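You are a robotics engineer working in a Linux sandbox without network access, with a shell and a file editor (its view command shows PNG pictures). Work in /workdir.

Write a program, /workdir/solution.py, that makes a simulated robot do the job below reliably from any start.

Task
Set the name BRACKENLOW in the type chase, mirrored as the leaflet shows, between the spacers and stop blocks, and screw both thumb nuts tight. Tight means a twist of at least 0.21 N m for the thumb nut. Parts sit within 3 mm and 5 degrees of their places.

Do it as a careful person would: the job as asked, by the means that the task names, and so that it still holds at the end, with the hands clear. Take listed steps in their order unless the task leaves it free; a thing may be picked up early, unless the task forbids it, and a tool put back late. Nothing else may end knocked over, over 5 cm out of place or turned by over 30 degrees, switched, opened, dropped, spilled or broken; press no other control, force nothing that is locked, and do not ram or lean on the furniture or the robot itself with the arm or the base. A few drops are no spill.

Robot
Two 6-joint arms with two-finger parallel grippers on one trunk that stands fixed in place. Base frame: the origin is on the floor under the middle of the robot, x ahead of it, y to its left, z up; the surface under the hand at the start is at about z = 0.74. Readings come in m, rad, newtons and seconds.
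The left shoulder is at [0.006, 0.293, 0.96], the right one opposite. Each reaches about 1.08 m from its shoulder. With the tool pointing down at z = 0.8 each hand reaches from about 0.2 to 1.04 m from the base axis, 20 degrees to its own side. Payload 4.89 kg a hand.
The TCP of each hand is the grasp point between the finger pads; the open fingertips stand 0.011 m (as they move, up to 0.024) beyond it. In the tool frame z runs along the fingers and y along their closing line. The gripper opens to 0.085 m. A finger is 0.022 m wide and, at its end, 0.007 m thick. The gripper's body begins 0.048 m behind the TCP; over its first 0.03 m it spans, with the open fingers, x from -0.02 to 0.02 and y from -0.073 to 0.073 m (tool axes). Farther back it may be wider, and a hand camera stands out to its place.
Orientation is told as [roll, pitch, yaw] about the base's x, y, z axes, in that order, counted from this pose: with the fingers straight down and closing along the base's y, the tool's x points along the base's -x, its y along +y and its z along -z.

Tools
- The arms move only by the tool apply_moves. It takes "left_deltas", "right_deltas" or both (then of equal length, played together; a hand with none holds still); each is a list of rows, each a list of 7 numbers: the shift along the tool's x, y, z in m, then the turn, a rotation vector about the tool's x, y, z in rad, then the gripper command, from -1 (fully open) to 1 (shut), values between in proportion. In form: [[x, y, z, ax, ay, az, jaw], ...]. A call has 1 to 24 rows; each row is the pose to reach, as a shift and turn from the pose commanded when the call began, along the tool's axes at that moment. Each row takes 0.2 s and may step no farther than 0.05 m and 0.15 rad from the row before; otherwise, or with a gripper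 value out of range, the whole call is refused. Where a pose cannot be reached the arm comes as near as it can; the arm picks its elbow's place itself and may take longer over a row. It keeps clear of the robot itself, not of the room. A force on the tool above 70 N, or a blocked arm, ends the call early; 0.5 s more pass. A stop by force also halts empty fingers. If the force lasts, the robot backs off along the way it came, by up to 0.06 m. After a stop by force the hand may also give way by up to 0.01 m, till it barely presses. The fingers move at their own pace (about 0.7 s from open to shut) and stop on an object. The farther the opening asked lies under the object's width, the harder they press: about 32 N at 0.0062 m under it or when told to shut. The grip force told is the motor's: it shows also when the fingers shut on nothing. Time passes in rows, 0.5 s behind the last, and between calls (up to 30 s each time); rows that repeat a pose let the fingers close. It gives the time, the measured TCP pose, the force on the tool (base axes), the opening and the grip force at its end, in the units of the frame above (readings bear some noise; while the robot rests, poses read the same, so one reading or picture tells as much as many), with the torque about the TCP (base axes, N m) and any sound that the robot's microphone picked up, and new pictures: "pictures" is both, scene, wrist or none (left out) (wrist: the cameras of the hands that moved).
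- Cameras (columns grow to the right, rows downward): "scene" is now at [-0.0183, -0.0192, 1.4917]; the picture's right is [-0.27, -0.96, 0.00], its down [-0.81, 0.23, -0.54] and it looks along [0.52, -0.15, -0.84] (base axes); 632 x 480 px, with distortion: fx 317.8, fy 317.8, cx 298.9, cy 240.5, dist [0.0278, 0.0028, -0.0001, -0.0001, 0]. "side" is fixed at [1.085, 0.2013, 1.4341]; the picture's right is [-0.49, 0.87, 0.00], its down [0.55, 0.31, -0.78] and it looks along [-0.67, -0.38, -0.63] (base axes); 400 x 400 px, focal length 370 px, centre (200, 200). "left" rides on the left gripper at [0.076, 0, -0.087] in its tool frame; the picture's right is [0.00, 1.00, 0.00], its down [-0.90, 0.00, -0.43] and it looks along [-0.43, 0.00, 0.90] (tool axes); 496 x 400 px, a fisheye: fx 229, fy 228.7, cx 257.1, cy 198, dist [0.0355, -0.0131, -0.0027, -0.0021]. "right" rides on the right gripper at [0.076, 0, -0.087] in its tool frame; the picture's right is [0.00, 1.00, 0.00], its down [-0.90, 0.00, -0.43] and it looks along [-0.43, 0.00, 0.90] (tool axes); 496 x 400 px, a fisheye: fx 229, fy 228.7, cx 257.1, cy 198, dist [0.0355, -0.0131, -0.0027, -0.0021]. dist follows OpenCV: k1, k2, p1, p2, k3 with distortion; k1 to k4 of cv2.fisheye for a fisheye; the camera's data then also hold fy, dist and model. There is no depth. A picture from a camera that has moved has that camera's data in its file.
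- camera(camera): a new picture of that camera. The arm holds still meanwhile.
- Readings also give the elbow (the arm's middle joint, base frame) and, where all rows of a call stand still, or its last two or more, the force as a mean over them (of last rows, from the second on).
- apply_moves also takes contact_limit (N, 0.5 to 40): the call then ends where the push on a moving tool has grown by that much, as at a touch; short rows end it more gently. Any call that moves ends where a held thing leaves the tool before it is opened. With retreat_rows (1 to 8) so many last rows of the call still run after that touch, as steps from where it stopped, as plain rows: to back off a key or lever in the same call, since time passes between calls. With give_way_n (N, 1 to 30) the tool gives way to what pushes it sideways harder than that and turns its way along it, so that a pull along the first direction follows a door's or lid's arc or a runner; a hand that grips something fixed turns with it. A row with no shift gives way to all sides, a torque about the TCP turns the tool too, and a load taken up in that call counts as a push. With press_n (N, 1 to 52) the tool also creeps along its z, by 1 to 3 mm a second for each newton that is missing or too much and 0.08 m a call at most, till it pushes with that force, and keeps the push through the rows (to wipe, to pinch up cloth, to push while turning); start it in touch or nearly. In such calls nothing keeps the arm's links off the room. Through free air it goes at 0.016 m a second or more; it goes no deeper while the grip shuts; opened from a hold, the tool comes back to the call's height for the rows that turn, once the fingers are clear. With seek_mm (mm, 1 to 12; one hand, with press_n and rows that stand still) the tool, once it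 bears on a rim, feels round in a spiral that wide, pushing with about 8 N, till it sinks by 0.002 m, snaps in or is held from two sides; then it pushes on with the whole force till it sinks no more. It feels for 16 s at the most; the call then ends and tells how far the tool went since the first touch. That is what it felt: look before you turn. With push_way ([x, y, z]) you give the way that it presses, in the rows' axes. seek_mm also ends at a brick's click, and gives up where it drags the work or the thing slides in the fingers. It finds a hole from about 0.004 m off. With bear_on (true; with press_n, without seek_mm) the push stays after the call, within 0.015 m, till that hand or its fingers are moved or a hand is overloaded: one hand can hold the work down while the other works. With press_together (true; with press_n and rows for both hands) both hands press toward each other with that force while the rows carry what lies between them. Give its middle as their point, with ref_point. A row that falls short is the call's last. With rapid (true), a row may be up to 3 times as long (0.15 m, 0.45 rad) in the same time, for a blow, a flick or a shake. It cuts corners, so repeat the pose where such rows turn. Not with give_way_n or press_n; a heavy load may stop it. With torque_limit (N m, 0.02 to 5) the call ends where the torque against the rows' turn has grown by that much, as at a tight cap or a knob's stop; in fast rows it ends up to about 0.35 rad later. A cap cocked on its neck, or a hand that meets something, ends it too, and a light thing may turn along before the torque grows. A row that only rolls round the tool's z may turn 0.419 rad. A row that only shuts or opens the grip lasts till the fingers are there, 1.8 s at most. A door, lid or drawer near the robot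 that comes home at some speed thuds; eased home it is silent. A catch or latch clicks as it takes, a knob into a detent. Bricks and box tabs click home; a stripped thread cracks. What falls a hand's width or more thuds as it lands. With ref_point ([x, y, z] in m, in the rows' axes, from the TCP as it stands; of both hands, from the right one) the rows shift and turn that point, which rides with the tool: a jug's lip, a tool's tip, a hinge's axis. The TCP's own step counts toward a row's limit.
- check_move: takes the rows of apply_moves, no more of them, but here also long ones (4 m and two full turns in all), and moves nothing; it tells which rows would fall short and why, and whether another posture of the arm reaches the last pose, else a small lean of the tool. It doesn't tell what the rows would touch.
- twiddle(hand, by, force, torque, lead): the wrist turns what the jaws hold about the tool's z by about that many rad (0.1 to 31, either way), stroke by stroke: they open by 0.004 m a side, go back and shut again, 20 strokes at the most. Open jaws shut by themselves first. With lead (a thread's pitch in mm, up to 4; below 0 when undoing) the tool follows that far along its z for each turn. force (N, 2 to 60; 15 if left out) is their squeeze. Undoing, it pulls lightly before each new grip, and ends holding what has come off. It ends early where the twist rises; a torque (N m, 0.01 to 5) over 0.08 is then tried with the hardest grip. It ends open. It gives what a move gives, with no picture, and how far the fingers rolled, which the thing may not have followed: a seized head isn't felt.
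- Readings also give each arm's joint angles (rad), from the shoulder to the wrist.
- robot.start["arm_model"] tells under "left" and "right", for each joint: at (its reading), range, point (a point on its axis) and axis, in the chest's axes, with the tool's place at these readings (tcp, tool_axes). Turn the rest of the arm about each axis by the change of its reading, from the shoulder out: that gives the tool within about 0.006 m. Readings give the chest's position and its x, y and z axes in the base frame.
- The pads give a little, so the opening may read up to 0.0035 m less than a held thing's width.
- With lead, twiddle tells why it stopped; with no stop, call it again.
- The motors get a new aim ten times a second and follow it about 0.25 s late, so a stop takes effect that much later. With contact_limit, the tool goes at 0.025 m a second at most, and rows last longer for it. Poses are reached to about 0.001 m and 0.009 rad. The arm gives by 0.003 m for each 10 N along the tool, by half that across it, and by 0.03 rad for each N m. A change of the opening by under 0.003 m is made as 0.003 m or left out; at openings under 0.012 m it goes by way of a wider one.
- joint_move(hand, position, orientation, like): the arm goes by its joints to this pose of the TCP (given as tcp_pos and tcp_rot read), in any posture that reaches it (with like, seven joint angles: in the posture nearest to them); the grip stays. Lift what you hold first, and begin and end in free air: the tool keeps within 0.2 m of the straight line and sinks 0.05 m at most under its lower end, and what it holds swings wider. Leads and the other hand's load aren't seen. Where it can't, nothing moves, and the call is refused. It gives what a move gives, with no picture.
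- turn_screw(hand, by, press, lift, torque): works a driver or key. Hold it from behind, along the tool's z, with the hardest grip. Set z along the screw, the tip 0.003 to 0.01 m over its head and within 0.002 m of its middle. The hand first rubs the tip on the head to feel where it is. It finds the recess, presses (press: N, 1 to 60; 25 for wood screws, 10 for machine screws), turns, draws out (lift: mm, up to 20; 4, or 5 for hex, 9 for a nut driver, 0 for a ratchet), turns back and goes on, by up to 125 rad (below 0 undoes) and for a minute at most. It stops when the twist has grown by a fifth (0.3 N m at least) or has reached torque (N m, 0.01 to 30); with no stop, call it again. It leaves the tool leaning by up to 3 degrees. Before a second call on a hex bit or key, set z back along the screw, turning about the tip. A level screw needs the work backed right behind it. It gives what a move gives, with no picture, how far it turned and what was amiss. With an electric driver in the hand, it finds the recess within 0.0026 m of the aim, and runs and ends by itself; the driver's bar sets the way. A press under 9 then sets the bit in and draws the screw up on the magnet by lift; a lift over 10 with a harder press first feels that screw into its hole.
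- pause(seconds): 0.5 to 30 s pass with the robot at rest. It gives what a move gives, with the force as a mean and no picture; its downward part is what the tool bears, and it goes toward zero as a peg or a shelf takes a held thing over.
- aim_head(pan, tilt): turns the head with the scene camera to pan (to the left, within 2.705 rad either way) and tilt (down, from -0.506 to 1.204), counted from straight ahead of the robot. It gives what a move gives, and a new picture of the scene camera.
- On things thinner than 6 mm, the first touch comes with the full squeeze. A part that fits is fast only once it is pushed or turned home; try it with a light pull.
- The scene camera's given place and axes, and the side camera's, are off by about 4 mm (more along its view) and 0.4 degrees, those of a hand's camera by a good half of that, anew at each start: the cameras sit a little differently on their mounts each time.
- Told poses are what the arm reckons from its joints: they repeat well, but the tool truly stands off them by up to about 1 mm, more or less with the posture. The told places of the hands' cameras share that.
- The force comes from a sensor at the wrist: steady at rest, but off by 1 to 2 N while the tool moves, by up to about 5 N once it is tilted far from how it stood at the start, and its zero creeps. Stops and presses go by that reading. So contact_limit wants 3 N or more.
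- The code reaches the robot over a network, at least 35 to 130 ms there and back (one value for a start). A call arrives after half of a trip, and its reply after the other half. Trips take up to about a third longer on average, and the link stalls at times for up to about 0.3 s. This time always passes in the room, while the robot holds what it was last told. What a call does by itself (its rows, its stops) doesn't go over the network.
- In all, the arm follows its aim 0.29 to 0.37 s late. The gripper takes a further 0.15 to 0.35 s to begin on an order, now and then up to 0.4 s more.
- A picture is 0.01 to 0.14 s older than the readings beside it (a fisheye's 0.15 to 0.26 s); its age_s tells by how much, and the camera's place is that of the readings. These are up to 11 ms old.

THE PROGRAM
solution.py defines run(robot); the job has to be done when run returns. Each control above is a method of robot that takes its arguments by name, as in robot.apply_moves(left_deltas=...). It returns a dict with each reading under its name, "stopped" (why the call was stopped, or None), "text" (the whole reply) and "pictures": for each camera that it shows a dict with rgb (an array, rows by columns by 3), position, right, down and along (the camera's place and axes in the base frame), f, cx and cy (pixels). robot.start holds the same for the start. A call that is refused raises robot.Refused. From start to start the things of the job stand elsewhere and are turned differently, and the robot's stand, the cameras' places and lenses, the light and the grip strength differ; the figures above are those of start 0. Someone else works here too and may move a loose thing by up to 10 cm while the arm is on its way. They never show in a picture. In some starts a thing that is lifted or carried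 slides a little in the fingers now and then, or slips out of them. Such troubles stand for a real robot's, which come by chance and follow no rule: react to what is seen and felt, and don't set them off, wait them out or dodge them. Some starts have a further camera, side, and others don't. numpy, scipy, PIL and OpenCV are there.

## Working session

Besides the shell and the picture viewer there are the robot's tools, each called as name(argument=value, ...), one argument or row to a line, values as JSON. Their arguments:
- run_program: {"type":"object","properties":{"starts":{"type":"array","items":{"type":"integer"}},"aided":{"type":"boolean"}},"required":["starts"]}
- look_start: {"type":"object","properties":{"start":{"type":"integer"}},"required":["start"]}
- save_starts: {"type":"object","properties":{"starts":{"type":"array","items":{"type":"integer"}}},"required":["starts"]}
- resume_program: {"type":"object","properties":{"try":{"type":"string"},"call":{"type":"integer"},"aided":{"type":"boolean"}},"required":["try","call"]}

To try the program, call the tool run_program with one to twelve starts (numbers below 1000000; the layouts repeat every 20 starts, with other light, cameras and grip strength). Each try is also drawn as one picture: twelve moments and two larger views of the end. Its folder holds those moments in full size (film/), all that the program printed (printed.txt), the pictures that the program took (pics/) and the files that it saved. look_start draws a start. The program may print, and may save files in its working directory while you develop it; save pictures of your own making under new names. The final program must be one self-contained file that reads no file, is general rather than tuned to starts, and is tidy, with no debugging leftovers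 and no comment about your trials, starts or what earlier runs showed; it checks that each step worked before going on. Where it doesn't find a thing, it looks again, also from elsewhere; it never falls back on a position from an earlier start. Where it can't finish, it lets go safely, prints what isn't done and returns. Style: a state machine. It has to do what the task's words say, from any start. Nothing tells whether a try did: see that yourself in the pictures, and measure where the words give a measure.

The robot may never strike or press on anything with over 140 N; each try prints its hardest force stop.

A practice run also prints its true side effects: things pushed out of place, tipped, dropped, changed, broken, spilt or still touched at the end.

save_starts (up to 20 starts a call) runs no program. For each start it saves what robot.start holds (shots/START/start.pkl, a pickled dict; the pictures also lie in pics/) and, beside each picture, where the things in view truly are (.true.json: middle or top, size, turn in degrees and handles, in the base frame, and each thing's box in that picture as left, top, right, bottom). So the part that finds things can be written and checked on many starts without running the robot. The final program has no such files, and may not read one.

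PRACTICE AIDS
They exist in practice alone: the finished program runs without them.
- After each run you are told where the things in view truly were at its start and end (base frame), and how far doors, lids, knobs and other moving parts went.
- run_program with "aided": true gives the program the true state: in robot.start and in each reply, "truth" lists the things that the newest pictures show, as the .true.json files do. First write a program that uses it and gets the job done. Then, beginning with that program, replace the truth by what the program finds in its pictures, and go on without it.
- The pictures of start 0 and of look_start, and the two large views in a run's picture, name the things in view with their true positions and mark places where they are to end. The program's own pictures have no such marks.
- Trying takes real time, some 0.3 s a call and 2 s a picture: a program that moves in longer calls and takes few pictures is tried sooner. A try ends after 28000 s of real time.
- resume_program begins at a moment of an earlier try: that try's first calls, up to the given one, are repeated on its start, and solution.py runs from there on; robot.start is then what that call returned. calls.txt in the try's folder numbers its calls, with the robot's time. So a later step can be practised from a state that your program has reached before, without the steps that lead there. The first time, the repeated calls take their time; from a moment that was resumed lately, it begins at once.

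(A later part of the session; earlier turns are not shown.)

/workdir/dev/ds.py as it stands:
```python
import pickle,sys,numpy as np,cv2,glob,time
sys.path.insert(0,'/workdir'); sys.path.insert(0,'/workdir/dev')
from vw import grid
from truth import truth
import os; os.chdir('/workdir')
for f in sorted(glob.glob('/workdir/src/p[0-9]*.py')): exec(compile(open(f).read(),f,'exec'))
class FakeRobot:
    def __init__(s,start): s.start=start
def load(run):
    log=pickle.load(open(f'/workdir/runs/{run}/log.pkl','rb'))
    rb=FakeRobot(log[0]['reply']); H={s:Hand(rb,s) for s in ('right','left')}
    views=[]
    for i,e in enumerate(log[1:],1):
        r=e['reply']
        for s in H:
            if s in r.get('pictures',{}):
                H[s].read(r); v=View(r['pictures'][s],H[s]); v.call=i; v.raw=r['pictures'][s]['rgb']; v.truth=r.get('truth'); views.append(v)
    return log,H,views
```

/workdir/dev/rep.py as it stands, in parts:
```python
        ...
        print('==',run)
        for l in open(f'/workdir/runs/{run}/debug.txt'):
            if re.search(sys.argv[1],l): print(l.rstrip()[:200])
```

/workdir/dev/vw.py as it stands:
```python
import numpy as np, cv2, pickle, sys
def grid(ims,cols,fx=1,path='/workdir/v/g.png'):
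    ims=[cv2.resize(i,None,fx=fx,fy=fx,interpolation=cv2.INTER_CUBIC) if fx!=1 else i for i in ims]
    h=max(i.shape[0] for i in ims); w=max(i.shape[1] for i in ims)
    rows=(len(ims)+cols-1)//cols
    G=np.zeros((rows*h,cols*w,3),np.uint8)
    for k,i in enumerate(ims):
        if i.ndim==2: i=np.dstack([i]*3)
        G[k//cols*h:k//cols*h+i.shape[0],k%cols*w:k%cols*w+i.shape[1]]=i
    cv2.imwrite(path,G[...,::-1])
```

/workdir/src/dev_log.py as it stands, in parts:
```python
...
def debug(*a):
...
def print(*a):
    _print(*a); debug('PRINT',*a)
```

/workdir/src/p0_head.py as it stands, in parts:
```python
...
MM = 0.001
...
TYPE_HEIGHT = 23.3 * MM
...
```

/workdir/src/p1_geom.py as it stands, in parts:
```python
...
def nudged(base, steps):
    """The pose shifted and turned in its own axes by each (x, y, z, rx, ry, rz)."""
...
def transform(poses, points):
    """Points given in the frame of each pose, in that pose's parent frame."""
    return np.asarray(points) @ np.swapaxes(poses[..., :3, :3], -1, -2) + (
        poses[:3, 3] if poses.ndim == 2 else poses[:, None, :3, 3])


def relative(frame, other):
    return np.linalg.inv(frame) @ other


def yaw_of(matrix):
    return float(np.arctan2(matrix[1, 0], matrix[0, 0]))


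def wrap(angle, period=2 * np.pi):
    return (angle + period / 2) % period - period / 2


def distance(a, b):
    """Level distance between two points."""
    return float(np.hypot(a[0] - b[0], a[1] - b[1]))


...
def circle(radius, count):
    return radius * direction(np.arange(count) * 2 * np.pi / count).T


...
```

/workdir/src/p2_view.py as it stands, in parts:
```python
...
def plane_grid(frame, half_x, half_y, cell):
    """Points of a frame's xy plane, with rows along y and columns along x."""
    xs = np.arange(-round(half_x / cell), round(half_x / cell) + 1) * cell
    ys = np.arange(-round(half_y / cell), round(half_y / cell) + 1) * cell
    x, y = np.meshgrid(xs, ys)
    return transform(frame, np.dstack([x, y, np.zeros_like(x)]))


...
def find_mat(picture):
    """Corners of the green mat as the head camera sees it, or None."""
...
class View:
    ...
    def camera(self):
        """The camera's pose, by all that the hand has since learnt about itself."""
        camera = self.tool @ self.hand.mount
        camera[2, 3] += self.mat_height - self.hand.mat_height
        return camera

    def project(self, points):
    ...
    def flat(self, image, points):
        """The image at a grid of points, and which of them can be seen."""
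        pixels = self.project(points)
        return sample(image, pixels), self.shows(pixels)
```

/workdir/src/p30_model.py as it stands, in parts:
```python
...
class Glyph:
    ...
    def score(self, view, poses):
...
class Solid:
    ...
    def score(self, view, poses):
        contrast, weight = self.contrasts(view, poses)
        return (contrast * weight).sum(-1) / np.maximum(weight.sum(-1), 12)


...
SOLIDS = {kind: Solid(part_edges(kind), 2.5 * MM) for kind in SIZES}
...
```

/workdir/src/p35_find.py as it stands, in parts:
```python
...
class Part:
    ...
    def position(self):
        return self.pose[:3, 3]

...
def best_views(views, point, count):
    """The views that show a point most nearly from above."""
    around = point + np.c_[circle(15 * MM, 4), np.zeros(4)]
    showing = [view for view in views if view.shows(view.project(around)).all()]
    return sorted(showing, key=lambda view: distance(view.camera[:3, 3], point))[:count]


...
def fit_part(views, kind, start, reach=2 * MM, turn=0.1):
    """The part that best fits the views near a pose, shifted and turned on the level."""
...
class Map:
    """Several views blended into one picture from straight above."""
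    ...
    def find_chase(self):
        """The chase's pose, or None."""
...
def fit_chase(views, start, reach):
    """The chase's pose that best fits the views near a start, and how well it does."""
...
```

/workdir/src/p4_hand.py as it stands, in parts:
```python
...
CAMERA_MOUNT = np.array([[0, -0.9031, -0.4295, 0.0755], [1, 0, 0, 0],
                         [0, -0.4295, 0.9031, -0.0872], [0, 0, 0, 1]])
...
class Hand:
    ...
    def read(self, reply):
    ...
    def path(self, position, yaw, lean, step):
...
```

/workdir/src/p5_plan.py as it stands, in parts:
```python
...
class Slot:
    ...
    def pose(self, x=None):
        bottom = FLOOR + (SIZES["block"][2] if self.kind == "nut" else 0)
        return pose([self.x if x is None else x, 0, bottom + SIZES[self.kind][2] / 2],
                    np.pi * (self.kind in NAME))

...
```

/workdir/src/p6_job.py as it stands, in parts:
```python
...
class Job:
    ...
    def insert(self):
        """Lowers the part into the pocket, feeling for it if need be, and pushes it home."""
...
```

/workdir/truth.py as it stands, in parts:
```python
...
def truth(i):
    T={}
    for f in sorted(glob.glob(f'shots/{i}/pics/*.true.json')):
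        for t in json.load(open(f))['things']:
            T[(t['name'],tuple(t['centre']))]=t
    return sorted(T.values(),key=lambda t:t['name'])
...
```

```bash
cd /workdir && ls runs/ && ls runs/012_start8 runs/012_start8/film && cat runs/012_start8/debug.txt | cut -c1-220 && cat truth.py
```

```text
002_start3
003_start0
004_start0
005_start0
006_start0
007_start0
008_start0
009_start1
009_start13
009_start17
009_start3
009_start6
009_start8
010_start0
011_start0
012_start13
012_start3
012_start8
runs/012_start8:
calls.txt
debug.txt
film
film.png
log.pkl
pics
printed.txt
solution.py

runs/012_start8/film:
00_0s.png
01_26s.png
02_55s.png
03_96s.png
04_122s.png
05_156s.png
06_201s.png
07_267s.png
08_346s.png
09_470s.png
10_607s.png
11_718s.png
#25 calibrated right 0.1093 0.7427 [2.7 1.1 -8.5 | -8 1 4]
#25 found [('nut', [0.634, -0.323]), ('O', [0.574, -0.228]), ('N', [0.352, -0.142]), ('K', [0.642, -0.204]), ('W', [0.443, -0.164]), ('block', [0.508, -0.363]), ('A', [0.255, -0.266]), ('B', [0.51, -0.196]), ('R', [0.501
#26 look block 0.5272 [0.5 0.4 0.0 | 0 0 14]
#31 grip 0.0252 [0.0, 1.4, 0.8] [-0.0001, 0.0001, 0.0001] True
#33 chase 0.7459 [0.0 -0.1 0.0 | 0 0 0]
#33 held 0.7074 [0.5 0.0 0.0 | 0 0 0] 0.7173 [-0.3 0.0 1.1 | 0 -23 0]
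#36 down [0.9, 0.9, -0.1] [132.9 -0.0 20.5 | -4 0 0]
#39 chase 0.5804 [0.2 0.1 0.0 | 0 0 -1]
#39 seat block 0.6602 [-0.7 0.1 20.0 | 0 0 24]
#54 calibrated left 0.0854 0.7432 [-1.8 -1.7 -1.2 | -5 -1 -0]
#56 look block 0.5178 [0.8 -0.1 0.0 | 0 0 10]
#61 grip 0.0252 [0.5, -0.4, 0.4] [-0.0002, -0.0005, 0.0003] True
#63 chase 0.6326 [0.4 -0.1 0.0 | 0 0 -2]
#63 held 0.6716 [0.0 0.0 0.0 | 0 -0 0] 0.6878 [-1.8 0.0 2.6 | -0 -31 0]
#66 down [1.0, -0.5, -0.4] [-132.9 0.1 20.7 | -6 5 3142]
#69 chase 0.5365 [-0.1 0.1 0.0 | 0 0 2]
#69 seat block 0.6120 [0.1 0.3 20.0 | 0 0 30]
#73 look spacer 0.7244 [0.9 -0.1 0.0 | 0 0 4]
#78 grip 0.0252 [-0.1, -0.1, 0.4] [0.0007, 0.0007, 0.0004] True
#80 chase 0.6879 [-0.5 0.4 0.0 | 0 0 2]
#80 held 0.5802 [0.5 0.0 0.0 | -0 0 -0] 0.6048 [-1.5 -0.0 2.9 | 0 14 -0]
#83 down [0.7, 0.5, 0.1] [107.9 0.0 18.4 | 0 2 -0]
#84 pushed False 0.0001 [-0.4, -1.4, 0.1]
#87 chase 0.5717 [-0.0 -0.6 0.0 | 0 0 -2]
#87 seat spacer 0.7441 [-0.6 0.3 17.9 | 0 0 -5]
#88 look W 0.9559 [0.0 -0.2 0.0 | 0 0 11]
#93 grip 0.0252 [-0.3, 0.5, 0.5] [0.0, 0.0003, 0.0004] True
#95 chase 0.6979 [3.8 0.4 0.0 | 0 0 -1]
#95 held 0.9260 [-0.2 0.0 0.0 | 0 0 0] 0.9296 [-1.2 0.0 1.2 | 0 -11 0]
#98 stopped at 0.0272 [-0.6, 0.7, 1.0] [-0.13, -0.08, 0.0]
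#99 seek None 0.0270 [87.3 1.4 38.8 | -6 0 3128]
#100 stopped at 0.0269 [-0.5, 1.0, 1.3] [-0.12, -0.11, 0.0]
#101 seek None 0.0266 [84.8 0.6 38.5 | 1 -17 3123]
#102 stopped at 0.0268 [0.0, 1.1, 0.7] [-0.05, 0.07, 0.01]
#103 seek stopped in row 3 (right hand): it sank and bears again, or is held from two sides; the commanded pose is now the measured one 0.0077 [79.7 0.3 19.9 | -28 -33 -3137]
#104 down [-0.4, -1.0, -0.6] [79.7 0.8 20.6 | -28 3 -3137]
#105 pushed True 0.0104 [-1.1, -0.4, 0.4]
#106 pushed True 0.0104 [-1.3, 0.4, 0.0]
#107 pushed True 0.0104 [-0.8, -0.2, 0.2]
#110 chase 0.4949 [-0.0 -0.1 0.0 | 0 0 1]
#110 seat W 0.5727 [0.8 0.6 19.7 | 0 0 -50]
#111 look O 0.9484 [-0.3 0.0 0.0 | 0 0 15]
#116 grip 0.0252 [-1.1, 1.4, -0.1] [0.0003, 0.0005, 0.0002] True
#118 chase 0.6424 [-0.0 0.1 0.0 | 0 0 -1]
#118 held 0.8952 [0.5 -0.0 -0.0 | 0 -0 -0] 0.9018 [-0.8 0.0 1.8 | -0 -1 -0]
#121 stopped at 0.0314 [0.3, -0.1, 1.9] [0.01, 0.04, 0.01]
#122 seek None 0.0311 [60.9 1.4 42.8 | -3 0 3122]
#123 stopped at 0.0316 [-0.3, 0.1, 0.6] [0.07, -0.11, 0.0]
#124 seek None 0.0312 [60.1 3.0 43.1 | -8 19 3124]
#125 stopped at 0.0311 [0.5, 0.0, -0.2] [-0.02, 0.01, 0.01]
#126 seek None 0.0314 [59.4 3.0 43.2 | -11 -3 3118]
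#127 stopped at 0.0314 [1.0, 0.6, 2.1] [-0.09, 0.04, 0.01]
#128 seek None 0.0310 [57.9 4.4 42.9 | -8 13 3123]
#129 stopped at 0.0310 [0.5, 0.9, 1.4] [-0.15, 0.0, 0.01]
#130 seek None 0.0311 [56.1 6.3 42.9 | -0 8 3141]
#130 PRINT insert: the O does not go into the chase
#140 found [('nut', [0.634, -0.323]), ('N', [0.352, -0.142]), ('A', [0.255, -0.266]), ('K', [0.642, -0.205]), ('R', [0.501, -0.136]), ('B', [0.51, -0.196]), ('C', [0.63, -0.133]), ('L', [0.557, -0.146]), ('E', [0.29, -0.
#146 look O 0.9648 [0.3 -0.0 -0.0 | 0 0 46]
#151 grip 0.0252 [-0.4, -0.1, 1.5] [0.0004, -0.0001, 0.0004] True
#153 chase 0.6499 [-0.0 0.5 0.0 | 0 0 -1]
#153 held 0.9064 [0.0 0.0 0.0 | -0 0 -0] 0.9100 [-0.6 0.0 0.9 | -0 -4 -0]
#156 stopped at 0.0313 [0.3, 1.0, 1.2] [-0.15, 0.03, 0.02]
#157 seek None 0.0313 [60.6 0.5 43.0 | -2 3 3129]
#158 stopped at 0.0312 [0.0, -0.4, 1.0] [0.03, 0.03, 0.0]
#159 seek None 0.0313 [59.3 2.4 43.0 | -2 5 3124]
#160 stopped at 0.0313 [0.2, 1.0, 1.0] [-0.17, -0.05, -0.01]
#161 seek None 0.0311 [58.5 2.0 42.9 | -8 -8 3130]
#162 stopped at 0.0311 [0.2, -0.3, 0.3] [0.03, 0.02, 0.0]
#163 seek None 0.0311 [56.6 3.7 42.9 | -5 5 3126]
#164 stopped at 0.0313 [0.5, 1.1, 0.7] [-0.16, 0.02, -0.01]
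#165 seek None 0.0311 [56.3 6.2 42.9 | -5 3 3122]
#165 PRINT insert: the O does not go into the chase
#168 PRINT survey: the right hand's move ended early: the arm fell short
#178 found [('nut', [0.634, -0.323]), ('N', [0.352, -0.142]), ('A', [0.255, -0.266]), ('K', [0.642, -0.205]), ('B', [0.51, -0.196]), ('R', [0.501, -0.137]), ('C', [0.63, -0.133]), ('E', [0.291, -0.18]), ('L', [0.556, -0.
#184 look O 0.9706 [0.1 0.0 -0.0 | 0 -0 42]
#189 grip 0.0252 [-0.3, 1.1, 0.8] [-0.0, 0.0001, 0.0001] True
#191 chase 0.6396 [-0.0 0.4 0.0 | 0 0 -2]
#191 held 0.9112 [0.5 0.0 0.0 | -0 0 0] 0.9142 [-0.8 0.0 1.7 | -0 -7 -0]
#194 stopped at 0.0313 [-0.5, 0.8, 0.7] [-0.12, -0.06, 0.01]
#195 seek None 0.0314 [60.7 -1.1 43.1 | -3 -6 3133]
#196 stopped at 0.0314 [1.2, 1.3, 1.2] [-0.22, 0.12, 0.0]
#197 seek None 0.0313 [59.0 -2.3 43.1 | -8 -6 3128]
#198 stopped at 0.0314 [1.1, 0.5, 1.0] [-0.1, 0.13, 0.0]
#199 seek None 0.0312 [57.9 -3.2 43.0 | -8 -6 3131]
#200 stopped at 0.0315 [0.9, 0.8, 0.3] [-0.19, 0.09, 0.0]
#201 seek None 0.0314 [56.4 -4.1 43.2 | -8 -6 3128]
#202 stopped at 0.0313 [0.9, 0.6, 1.1] [-0.15, 0.1, 0.0]
#203 seek None 0.0312 [54.7 -4.6 42.9 | -8 -3 3121]
#203 PRINT insert: the O does not go into the chase
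#204 PRINT Not done: O, L, N, E, K, C, A, R, B, spacer, nut, nut
#204 PRINT cpu 19.6000
import json,glob
def truth(i):
    T={}
    for f in sorted(glob.glob(f'shots/{i}/pics/*.true.json')):
        for t in json.load(open(f))['things']:
            T[(t['name'],tuple(t['centre']))]=t
    return sorted(T.values(),key=lambda t:t['name'])
if __name__=='__main__':
    for i in range(20):
        print(i,' | '.join(f"{t['name'].replace('brass letter ','').replace('silver ','').replace('black ','')} {t['centre'][0]:.3f} {t['centre'][1]:.3f} {t['centre'][2]:.3f} {t['yaw']:.0f}"+(f" TILT{t['tilt']}" if t['tilt'] else '') for t in truth(i)))
    print({(t['name'],tuple(t['size']),tuple(t['foot_top_z'])) for i in range(20) for t in truth(i)})
```

```bash
cd /workdir && cat > dev/t8.py <<'E'
exec(open('/workdir/dev/ds.py').read())
log,H,views=load('012_start8')
H['right'].mount=nudged(CAMERA_MOUNT,np.array([2.7,1.1,-8.5,-8,1,4])*1e-3); 
for v in views: pass
H['right'].mat_height=0.7427
vs={v.call:v for v in views}
print([c for c in vs])
sv=[v for v in views if v.call<=25]
mat=find_mat(log[0]['reply']['pictures']['scene'])
M=Map(sv[:8],mat.mean(0),*(np.ptp(mat,axis=0)/2+0.06))
ch=M.find_chase(); print(ch[:3,3],yaw_of(ch))
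ims=[]
for c in (33,39,80,87,95,110):
    v=vs[c]
    xs=np.arange(-8,8.1,1)*MM
    P=nudged(ch,np.c_[xs,np.zeros((len(xs),5))])
    c2,m=fit_chase([v],ch,2.5*MM)
    P=nudged(nudged(c2,[-relative(ch,c2)[0,3],0,0,0,0,0]),np.c_[xs,np.zeros((len(xs),5))])
    print(c,np.round(SOLIDS['chase'].score(v,P),3))
    im=cv2.resize(v.raw,None,fx=2,fy=2,interpolation=cv2.INTER_CUBIC)
    for p in v.project(transform(P[8],SOLIDS['chase'].points)):
        cv2.circle(im,tuple(np.int32(p*2+0.5)),1,(255,0,0),-1)
    ims.append(im[:520,100:900])
grid(ims,2)
E
python dev/t8.py
```

```text
[6, 7, 8, 9, 10, 11, 12, 13, 21, 22, 23, 24, 25, 26, 33, 39, 50, 51, 52, 53, 54, 56, 63, 69, 73, 80, 87, 88, 95, 110, 111, 118, 133, 134, 135, 136, 137, 138, 139, 140, 146, 153, 168, 171, 172, 173, 174, 175, 176, 177, 178, 184, 191]
[ 0.44455177 -0.29512203  0.        ] -0.00014742538281249928
33 [0.676 0.66  0.617 0.618 0.614 0.618 0.643 0.728 0.756 0.736 0.658 0.618
 0.611 0.619 0.621 0.612 0.609]
39 [0.517 0.54  0.556 0.555 0.526 0.507 0.527 0.566 0.586 0.575 0.539 0.512
 0.5   0.497 0.493 0.492 0.49 ]
80 [0.63  0.626 0.629 0.635 0.668 0.68  0.683 0.69  0.696 0.682 0.647 0.621
 0.609 0.613 0.617 0.612 0.606]
87 [0.521 0.521 0.525 0.546 0.556 0.557 0.553 0.563 0.577 0.572 0.546 0.522
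 0.51  0.511 0.512 0.508 0.504]
95 [0.648 0.642 0.642 0.639 0.635 0.642 0.658 0.665 0.664 0.662 0.674 0.688
 0.708 0.714 0.706 0.695 0.677]
110 [0.527 0.526 0.517 0.51  0.514 0.539 0.559 0.561 0.562 0.548 0.53  0.505
 0.499 0.5   0.499 0.495 0.499]
```

View /workdir/v/g.png

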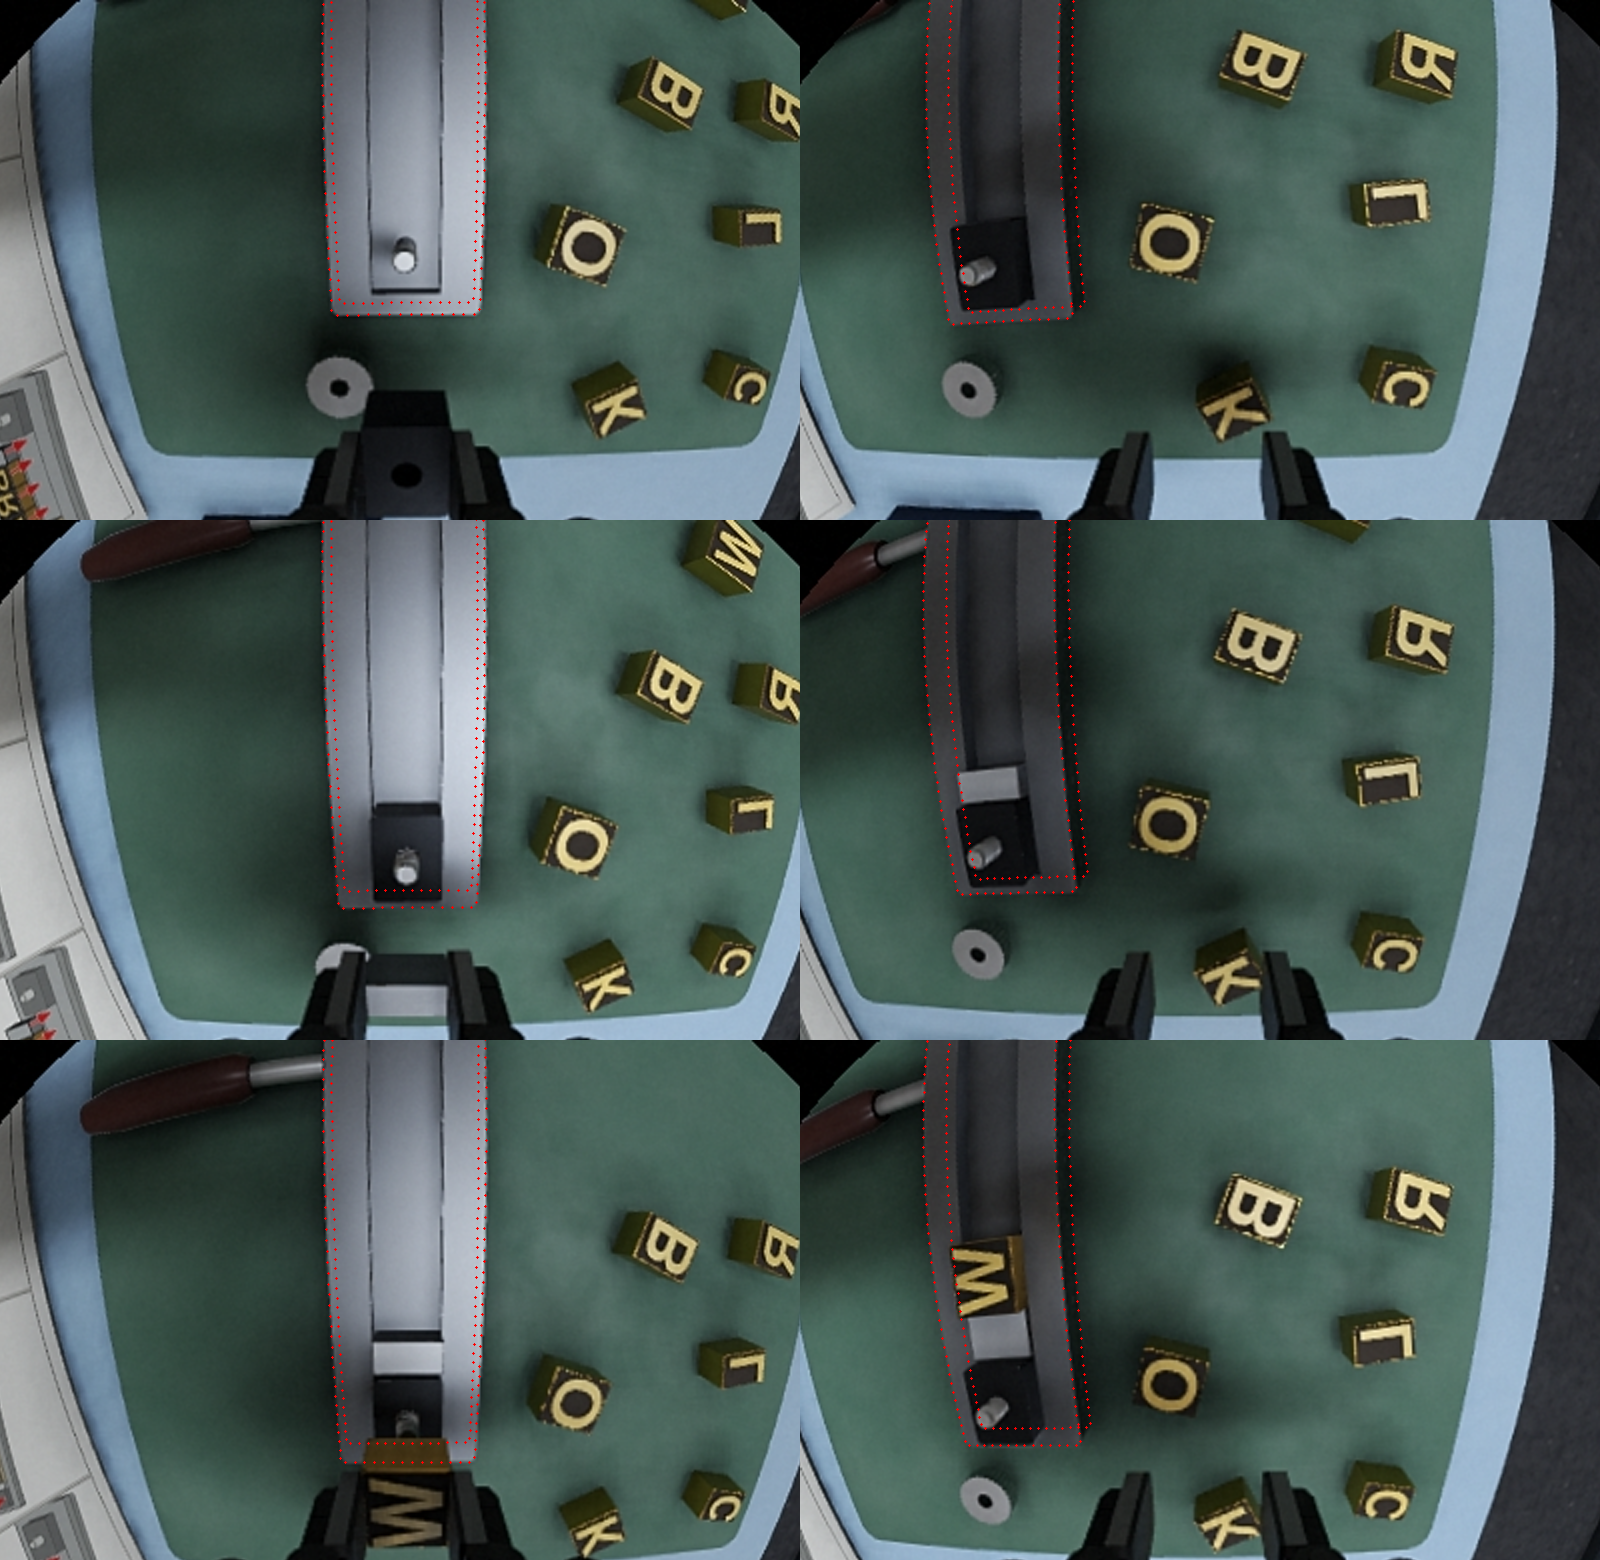

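```bash
cd /workdir
cat > dev/t9.py <<'E'
exec(open('/workdir/dev/ds.py').read())
ims=[]
for run in ('012_start8','012_start3','012_start13','010_start0'):
    log,H,views=load(run)
    dbg=open(f'runs/{run}/debug.txt').read().split('\n')
    import re
    for l in dbg:
        m=re.match(r'#\d+ calibrated (\w+) \S+ (\S+) \[(.*)\]',l)
        if m: H[m[1]].mount=nudged(CAMERA_MOUNT,np.array(m[3].replace('|','').split(),float)*1e-3); H[m[1]].mat_height=float(m[2])
    n=0
    for v in views:
        for t in v.truth or []:
            if t['name'].endswith('letter O'):
                c=np.array(t['centre'])-[0,0,0.743]
                if distance(v.camera[:3,3],c)<0.07 and best_views([v],c,1) and c[2]<0.013:
                    out=[]
                    for k in range(4):
                        p=fit_part([v],'O',pose([*c[:2],TYPE_HEIGHT/2],np.radians(t['yaw'])+k*np.pi/2),2*MM,0.1)
                        out.append(round(p.match,3))
                        if k==0: p0=p; 
                    print(run,v.call,out, round(np.degrees(wrap(yaw_of(p0.pose)-np.radians(t['yaw']))),1))
                    if n<3:
                        fr=pose([*p0.position[:2],TYPE_HEIGHT],np.radians(t['yaw']))
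                        ims.append(np.uint8(np.clip(v.flat(v.rgb,plane_grid(fr,0.02,0.02,0.0002))[0],0,255))[::-1]); n+=1
grid(ims,6)
E
python dev/t9.py
```

```text
Traceback (most recent call last):
  File "/workdir/dev/t9.py", line 25, in <module>
    grid(ims,6)
    ~~~~^^^^^^^
  File "/workdir/dev/vw.py", line 4, in grid
    h=max(i.shape[0] for i in ims); w=max(i.shape[1] for i in ims)
ValueError: max() iterable argument is empty
```

View /workdir/v/g.png

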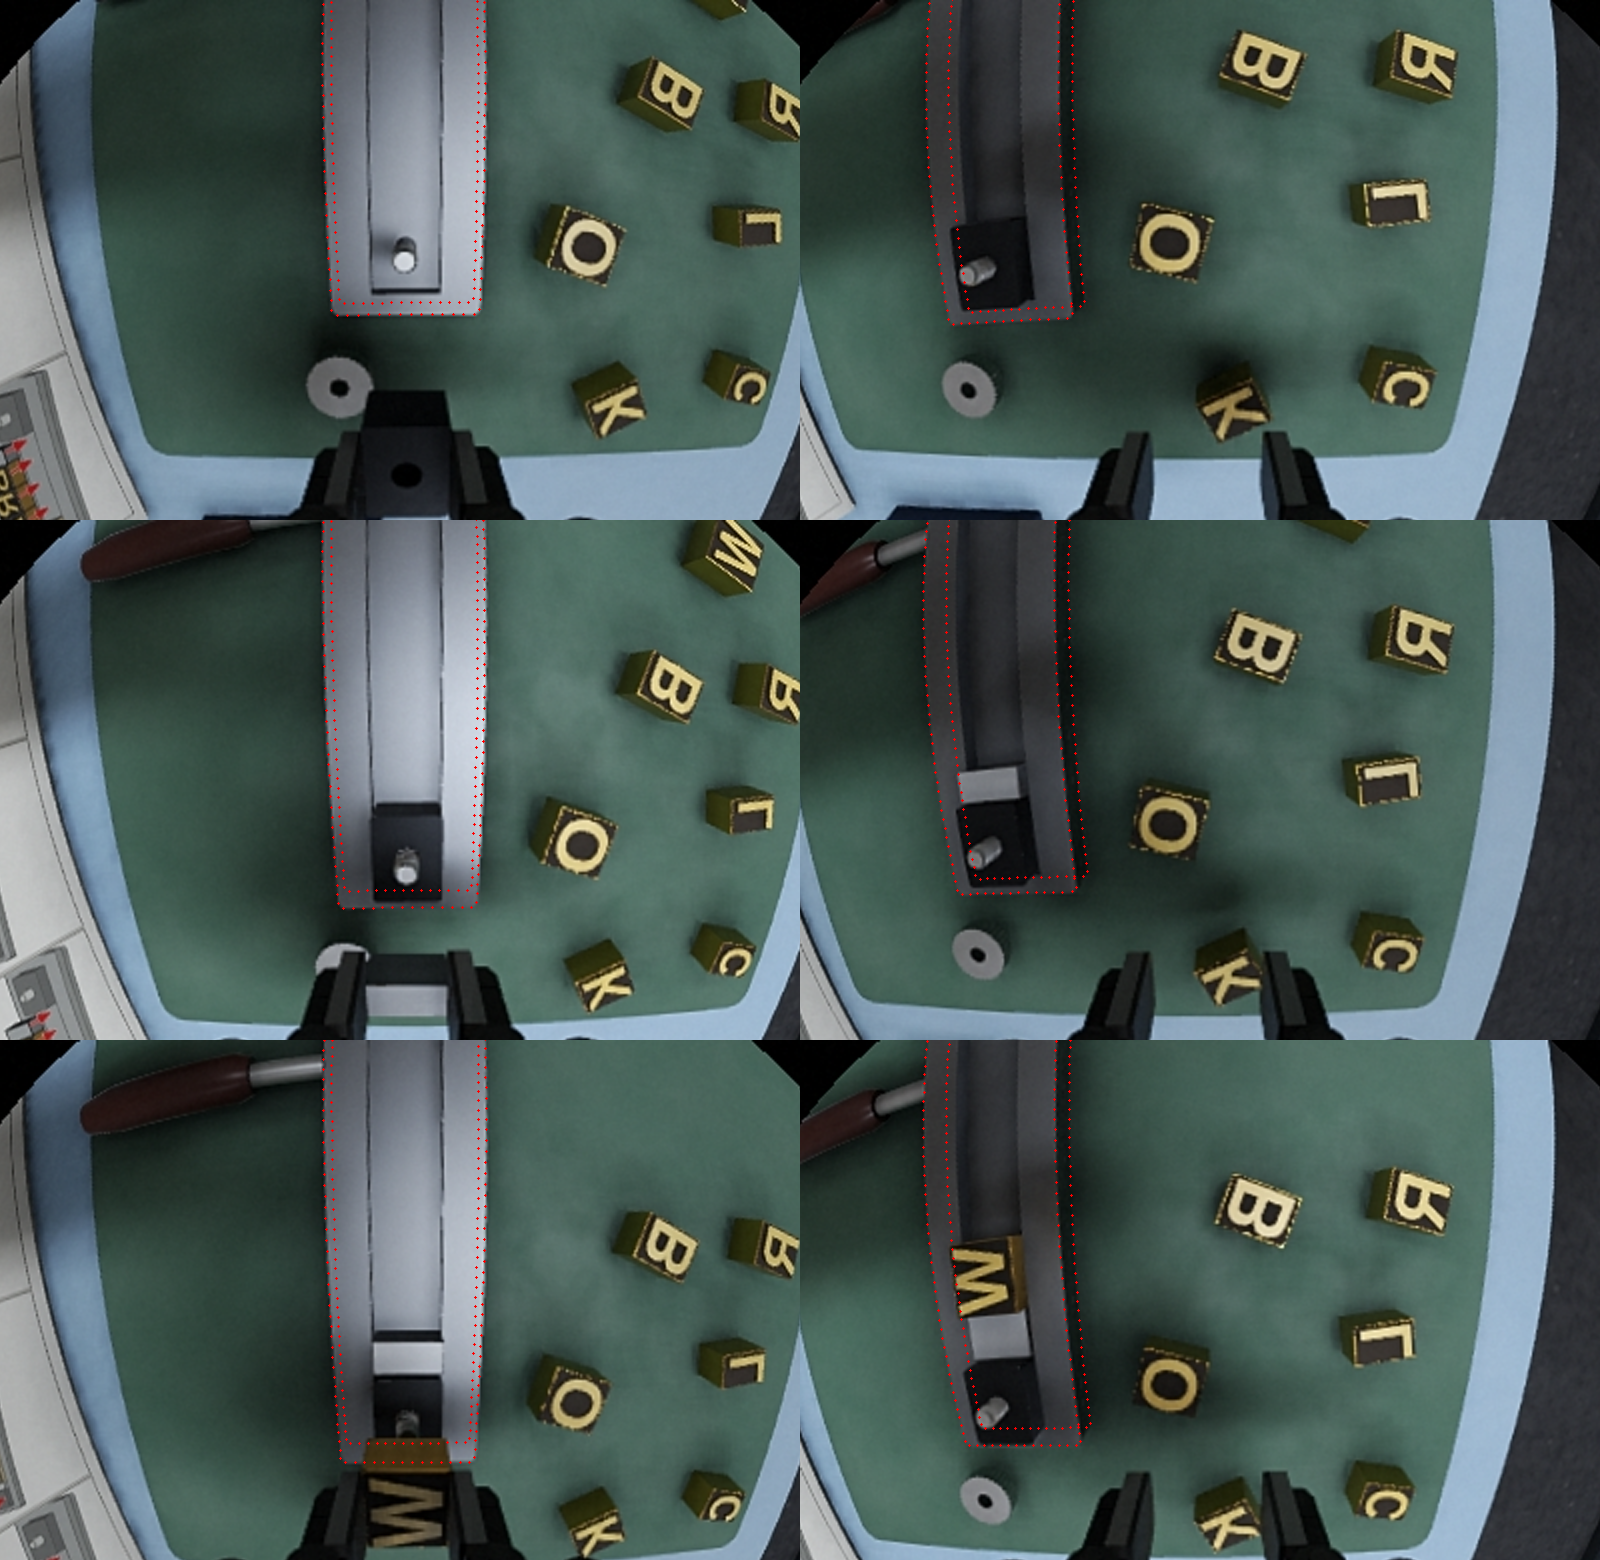

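```bash
cd /workdir && python - <<'E'
exec(open('/workdir/dev/ds.py').read())
log,H,views=load('012_start8')
print(views[3].truth)
print(log[5]['reply'].keys())
E
```

```text
[{'name': 'type chase', 'centre': [0.445, -0.348, 0.765], 'size': [0.315, 0.162, 0.045], 'yaw': -180.0, 'tilt': 0, 'foot_top_z': [0.743, 0.788]}, {'name': 'brass letter w', 'centre': [0.444, -0.163, 0.755], 'size': [0.028, 0.025, 0.023], 'yaw': 160.0, 'tilt': 0, 'foot_top_z': [0.743, 0.766]}, {'name': 'brass letter o', 'centre': [0.575, -0.228, 0.755], 'size': [0.024, 0.025, 0.023], 'yaw': 165.0, 'tilt': 0, 'foot_top_z': [0.743, 0.766]}, {'name': 'brass letter l', 'centre': [0.557, -0.145, 0.755], 'size': [0.016, 0.025, 0.023], 'yaw': -169.0, 'tilt': 0, 'foot_top_z': [0.743, 0.766]}, {'name': 'brass letter n', 'centre': [0.353, -0.142, 0.755], 'size': [0.023, 0.025, 0.023], 'yaw': 152.0, 'tilt': 0, 'foot_top_z': [0.743, 0.766]}, {'name': 'brass letter e', 'centre': [0.291, -0.18, 0.755], 'size': [0.017, 0.025, 0.023], 'yaw': 160.0, 'tilt': 0, 'foot_top_z': [0.743, 0.766]}, {'name': 'brass letter k', 'centre': [0.643, -0.204, 0.755], 'size': [0.021, 0.025, 0.023], 'yaw': -153.0, 'tilt': 0, 'foot_top_z': [0.743, 0.766]}, {'name': 'brass letter c', 'centre': [0.631, -0.133, 0.755], 'size': [0.018, 0.025, 0.023], 'yaw': 170.0, 'tilt': 0, 'foot_top_z': [0.743, 0.766]}, {'name': 'brass letter a', 'centre': [0.255, -0.266, 0.755], 'size': [0.022, 0.025, 0.023], 'yaw': 93.0, 'tilt': 0, 'foot_top_z': [0.743, 0.766]}, {'name': 'brass letter r', 'centre': [0.502, -0.136, 0.755], 'size': [0.02, 0.025, 0.023], 'yaw': 172.0, 'tilt': 0, 'foot_top_z': [0.743, 0.766]}, {'name': 'brass letter b', 'centre': [0.51, -0.195, 0.755], 'size': [0.019, 0.025, 0.023], 'yaw': 161.0, 'tilt': 0, 'foot_top_z': [0.743, 0.766]}, {'name':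 'silver spacer', 'centre': [0.379, -0.197, 0.753], 'size': [0.012, 0.025, 0.02], 'yaw': 169.0, 'tilt': 0, 'foot_top_z': [0.743, 0.762]}, {'name': 'black stop block', 'centre': [0.509, -0.362, 0.755], 'size': [0.032, 0.025, 0.024], 'yaw': -170.0, 'tilt': 0, 'foot_top_z': [0.743, 0.767]}, {'name': 'silver spacer', 'centre': [0.336, -0.228, 0.753], 'size': [0.012, 0.025, 0.02], 'yaw': -164.0, 'tilt': 0, 'foot_top_z': [0.743, 0.762]}, {'name': 'black stop block', 'centre': [0.337, -0.371, 0.755], 'size': [0.032, 0.025, 0.024], 'yaw': -147.0, 'tilt': 0, 'foot_top_z': [0.743, 0.767]}, {'name': 'thumb nut', 'centre': [0.634, -0.323, 0.75], 'size': [0.028, 0.028, 0.015], 'yaw': 172.0, 'tilt': 0, 'foot_top_z': [0.743, 0.758]}]
dict_keys(['stopped', 'text', 'clock', 'left_tcp_pos', 'left_tcp_rot', 'left_ft_force', 'left_mean force', 'left_wrist_torque', 'left_grip_width', 'left_grip_force', 'left_joint angles', 'left_elbow', 'right_tcp_pos', 'right_tcp_rot', 'right_ft_force', 'right_mean force', 'right_wrist_torque', 'right_grip_width', 'right_grip_force', 'right_joint angles', 'right_elbow', "right joints allow a turn about the tool's z of", 'chest position', 'chest axes', 'head pan, tilt', 'truth', 'pictures'])
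```

```bash
cd /workdir && sed -i "s/endswith('letter O')/endswith('letter o')/" dev/t9.py && python dev/t9.py && python - <<'E'
import sys; sys.path.insert(0,'/workdir')
from truth import truth
import numpy as np
for i in range(20):
    T=truth(i); ch=[t for t in T if 'chase' in t['name']][0]
    print(i, ch['yaw'], [ (t['name'][-1].upper(), int((t['yaw']-ch['yaw']+180)%360-180)) for t in T if 'letter' in t['name']])
E
```

```text
012_start8 13 [0.971, 0.921, 0.969, 0.923] -1.1
012_start8 23 [0.981, 0.931, 0.982, 0.931] 2.0
012_start8 33 [0.974, 0.927, 0.972, 0.93] -1.9
012_start8 39 [0.975, 0.921, 0.974, 0.921] -1.4
012_start8 52 [0.965, 0.93, 0.964, 0.931] 1.5
012_start8 87 [0.974, 0.913, 0.971, 0.915] 1.7
012_start8 110 [0.979, 0.925, 0.978, 0.926] 0.8
012_start8 111 [0.948, 0.905, 0.947, 0.906] -0.2
012_start8 146 [0.966, 0.895, 0.962, 0.891] -1.5
012_start8 184 [0.971, 0.928, 0.97, 0.928] 2.4
012_start3 13 [0.966, 0.908, 0.966, 0.908] -1.3
012_start3 21 [0.94, 0.893, 0.941, 0.892] -0.3
012_start3 23 [0.938, 0.893, 0.937, 0.894] 5.5
012_start3 24 [0.968, 0.925, 0.965, 0.925] 0.1
012_start3 25 [0.952, 0.891, 0.951, 0.89] 2.3
012_start3 42 [0.954, 0.913, 0.952, 0.911] 4.4
012_start3 86 [0.956, 0.911, 0.956, 0.91] 0.8
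012_start3 101 [0.96, 0.912, 0.959, 0.912] -0.4
012_start3 102 [0.938, 0.89, 0.935, 0.887] 1.7
012_start13 13 [0.985, 0.939, 0.985, 0.938] 0.2
012_start13 23 [0.974, 0.926, 0.973, 0.926] 2.2
012_start13 40 [0.966, 0.922, 0.965, 0.92] -0.6
012_start13 70 [0.964, 0.907, 0.96, 0.904] 2.7
012_start13 86 [0.975, 0.925, 0.972, 0.925] 2.6
012_start13 87 [0.94, 0.895, 0.934, 0.895] 0.2
010_start0 13 [0.977, 0.913, 0.978, 0.914] 2.3
010_start0 23 [0.984, 0.934, 0.983, 0.934] 1.2
010_start0 41 [0.951, 0.899, 0.947, 0.9] -1.3
010_start0 54 [0.974, 0.916, 0.976, 0.917] 2.3
010_start0 86 [0.962, 0.906, 0.96, 0.905] -1.2
010_start0 101 [0.979, 0.926, 0.977, 0.927] 2.2
010_start0 102 [0.957, 0.91, 0.956, 0.908] 0.5
0 178.0 [('A', -20), ('B', 3), ('C', -21), ('E', -18), ('K', 29), ('L', 18), ('N', 2), ('O', -4), ('R', -164), ('W', -24)]
1 -178.0 [('A', 0), ('B', 4), ('C', 120), ('E', -30), ('K', -4), ('L', -2), ('N', -136), ('O', 175), ('R', -4), ('W', 15)]
2 -177.0 [('A', 10), ('B', 3), ('C', -14), ('E', 14), ('K', 31), ('L', -130), ('N', 11), ('O', -5), ('R', -20), ('W', -3)]
3 179.0 [('A', -9), ('B', 5), ('C', 3), ('E', 4), ('K', 27), ('L', 5), ('N', -8), ('O', 26), ('R', 143), ('W', 37)]
4 -179.0 [('A', -45), ('B', -18), ('C', 22), ('E', -30), ('K', 52), ('L', 18), ('N', -11), ('O', 2), ('R', 33), ('W', -117)]
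5 -179.0 [('A', 12), ('B', -24), ('C', 37), ('E', 35), ('K', -139), ('L', -30), ('N', -5), ('O', -22), ('R', -18), ('W', 1)]
6 180.0 [('A', -13), ('B', -33), ('C', 8), ('E', -1), ('K', 13), ('L', -6), ('N', 111), ('O', -12), ('R', 13), ('W', 7)]
7 179.0 [('A', 17), ('B', -2), ('C', 17), ('E', 176), ('K', 1), ('L', -26), ('N', -5), ('O', -2), ('R', 28), ('W', 2)]
8 -180.0 [('A', -87), ('B', -19), ('C', -10), ('E', -20), ('K', 27), ('L', 11), ('N', -28), ('O', -15), ('R', -8), ('W', -20)]
9 -179.0 [('A', -1), ('B', 25), ('C', -8), ('E', -23), ('K', 11), ('L', 6), ('N', 7), ('O', 131), ('R', 10), ('W', -2)]
10 -180.0 [('A', -76), ('B', 13), ('C', -24), ('E', -100), ('K', 11), ('L', 26), ('N', 146), ('O', -34), ('R', 14), ('W', 15)]
11 180.0 [('A', 26), ('B', 3), ('C', 14), ('E', -11), ('K', -12), ('L', -107), ('N', 10), ('O', 21), ('R', -4), ('W', 22)]
12 -176.0 [('A', -16), ('B', 114), ('C', -6), ('E', -18), ('K', -129), ('L', 1), ('N', 14), ('O', -98), ('R', -5), ('W', 30)]
13 180.0 [('A', -4), ('B', -11), ('C', -12), ('E', 20), ('K', 135), ('L', -32), ('N', 23), ('O', -43), ('R', 5), ('W', 6)]
14 -179.0 [('A', 8), ('B', -17), ('C', -38), ('E', -6), ('K', -8), ('L', 9), ('N', 10), ('O', -35), ('R', 121), ('W', -11)]
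15 -180.0 [('A', 25), ('B', 17), ('C', -23), ('E', 3), ('K', 29), ('L', 20), ('N', 57), ('O', -10), ('R', -2), ('W', 28)]
16 -180.0 [('A', 29), ('B', -13), ('C', 14), ('E', 83), ('K', -23), ('L', 16), ('N', 19), ('O', 6), ('R', -2), ('W', 16)]
17 -180.0 [('A', 7), ('B', 7), ('C', 10), ('E', 18), ('K', -3), ('L', -71), ('N', 18), ('O', -3), ('R', -9), ('W', 0)]
18 179.0 [('A', 15), ('B', -35), ('C', 4), ('E', 47), ('K', 26), ('L', -32), ('N', 6), ('O', -12), ('R', -76), ('W', -12)]
19 -178.0 [('A', -85), ('B', 68), ('C', 145), ('E', -3), ('K', -26), ('L', -159), ('N', -139), ('O', -3), ('R', 10), ('W', -4)]
```

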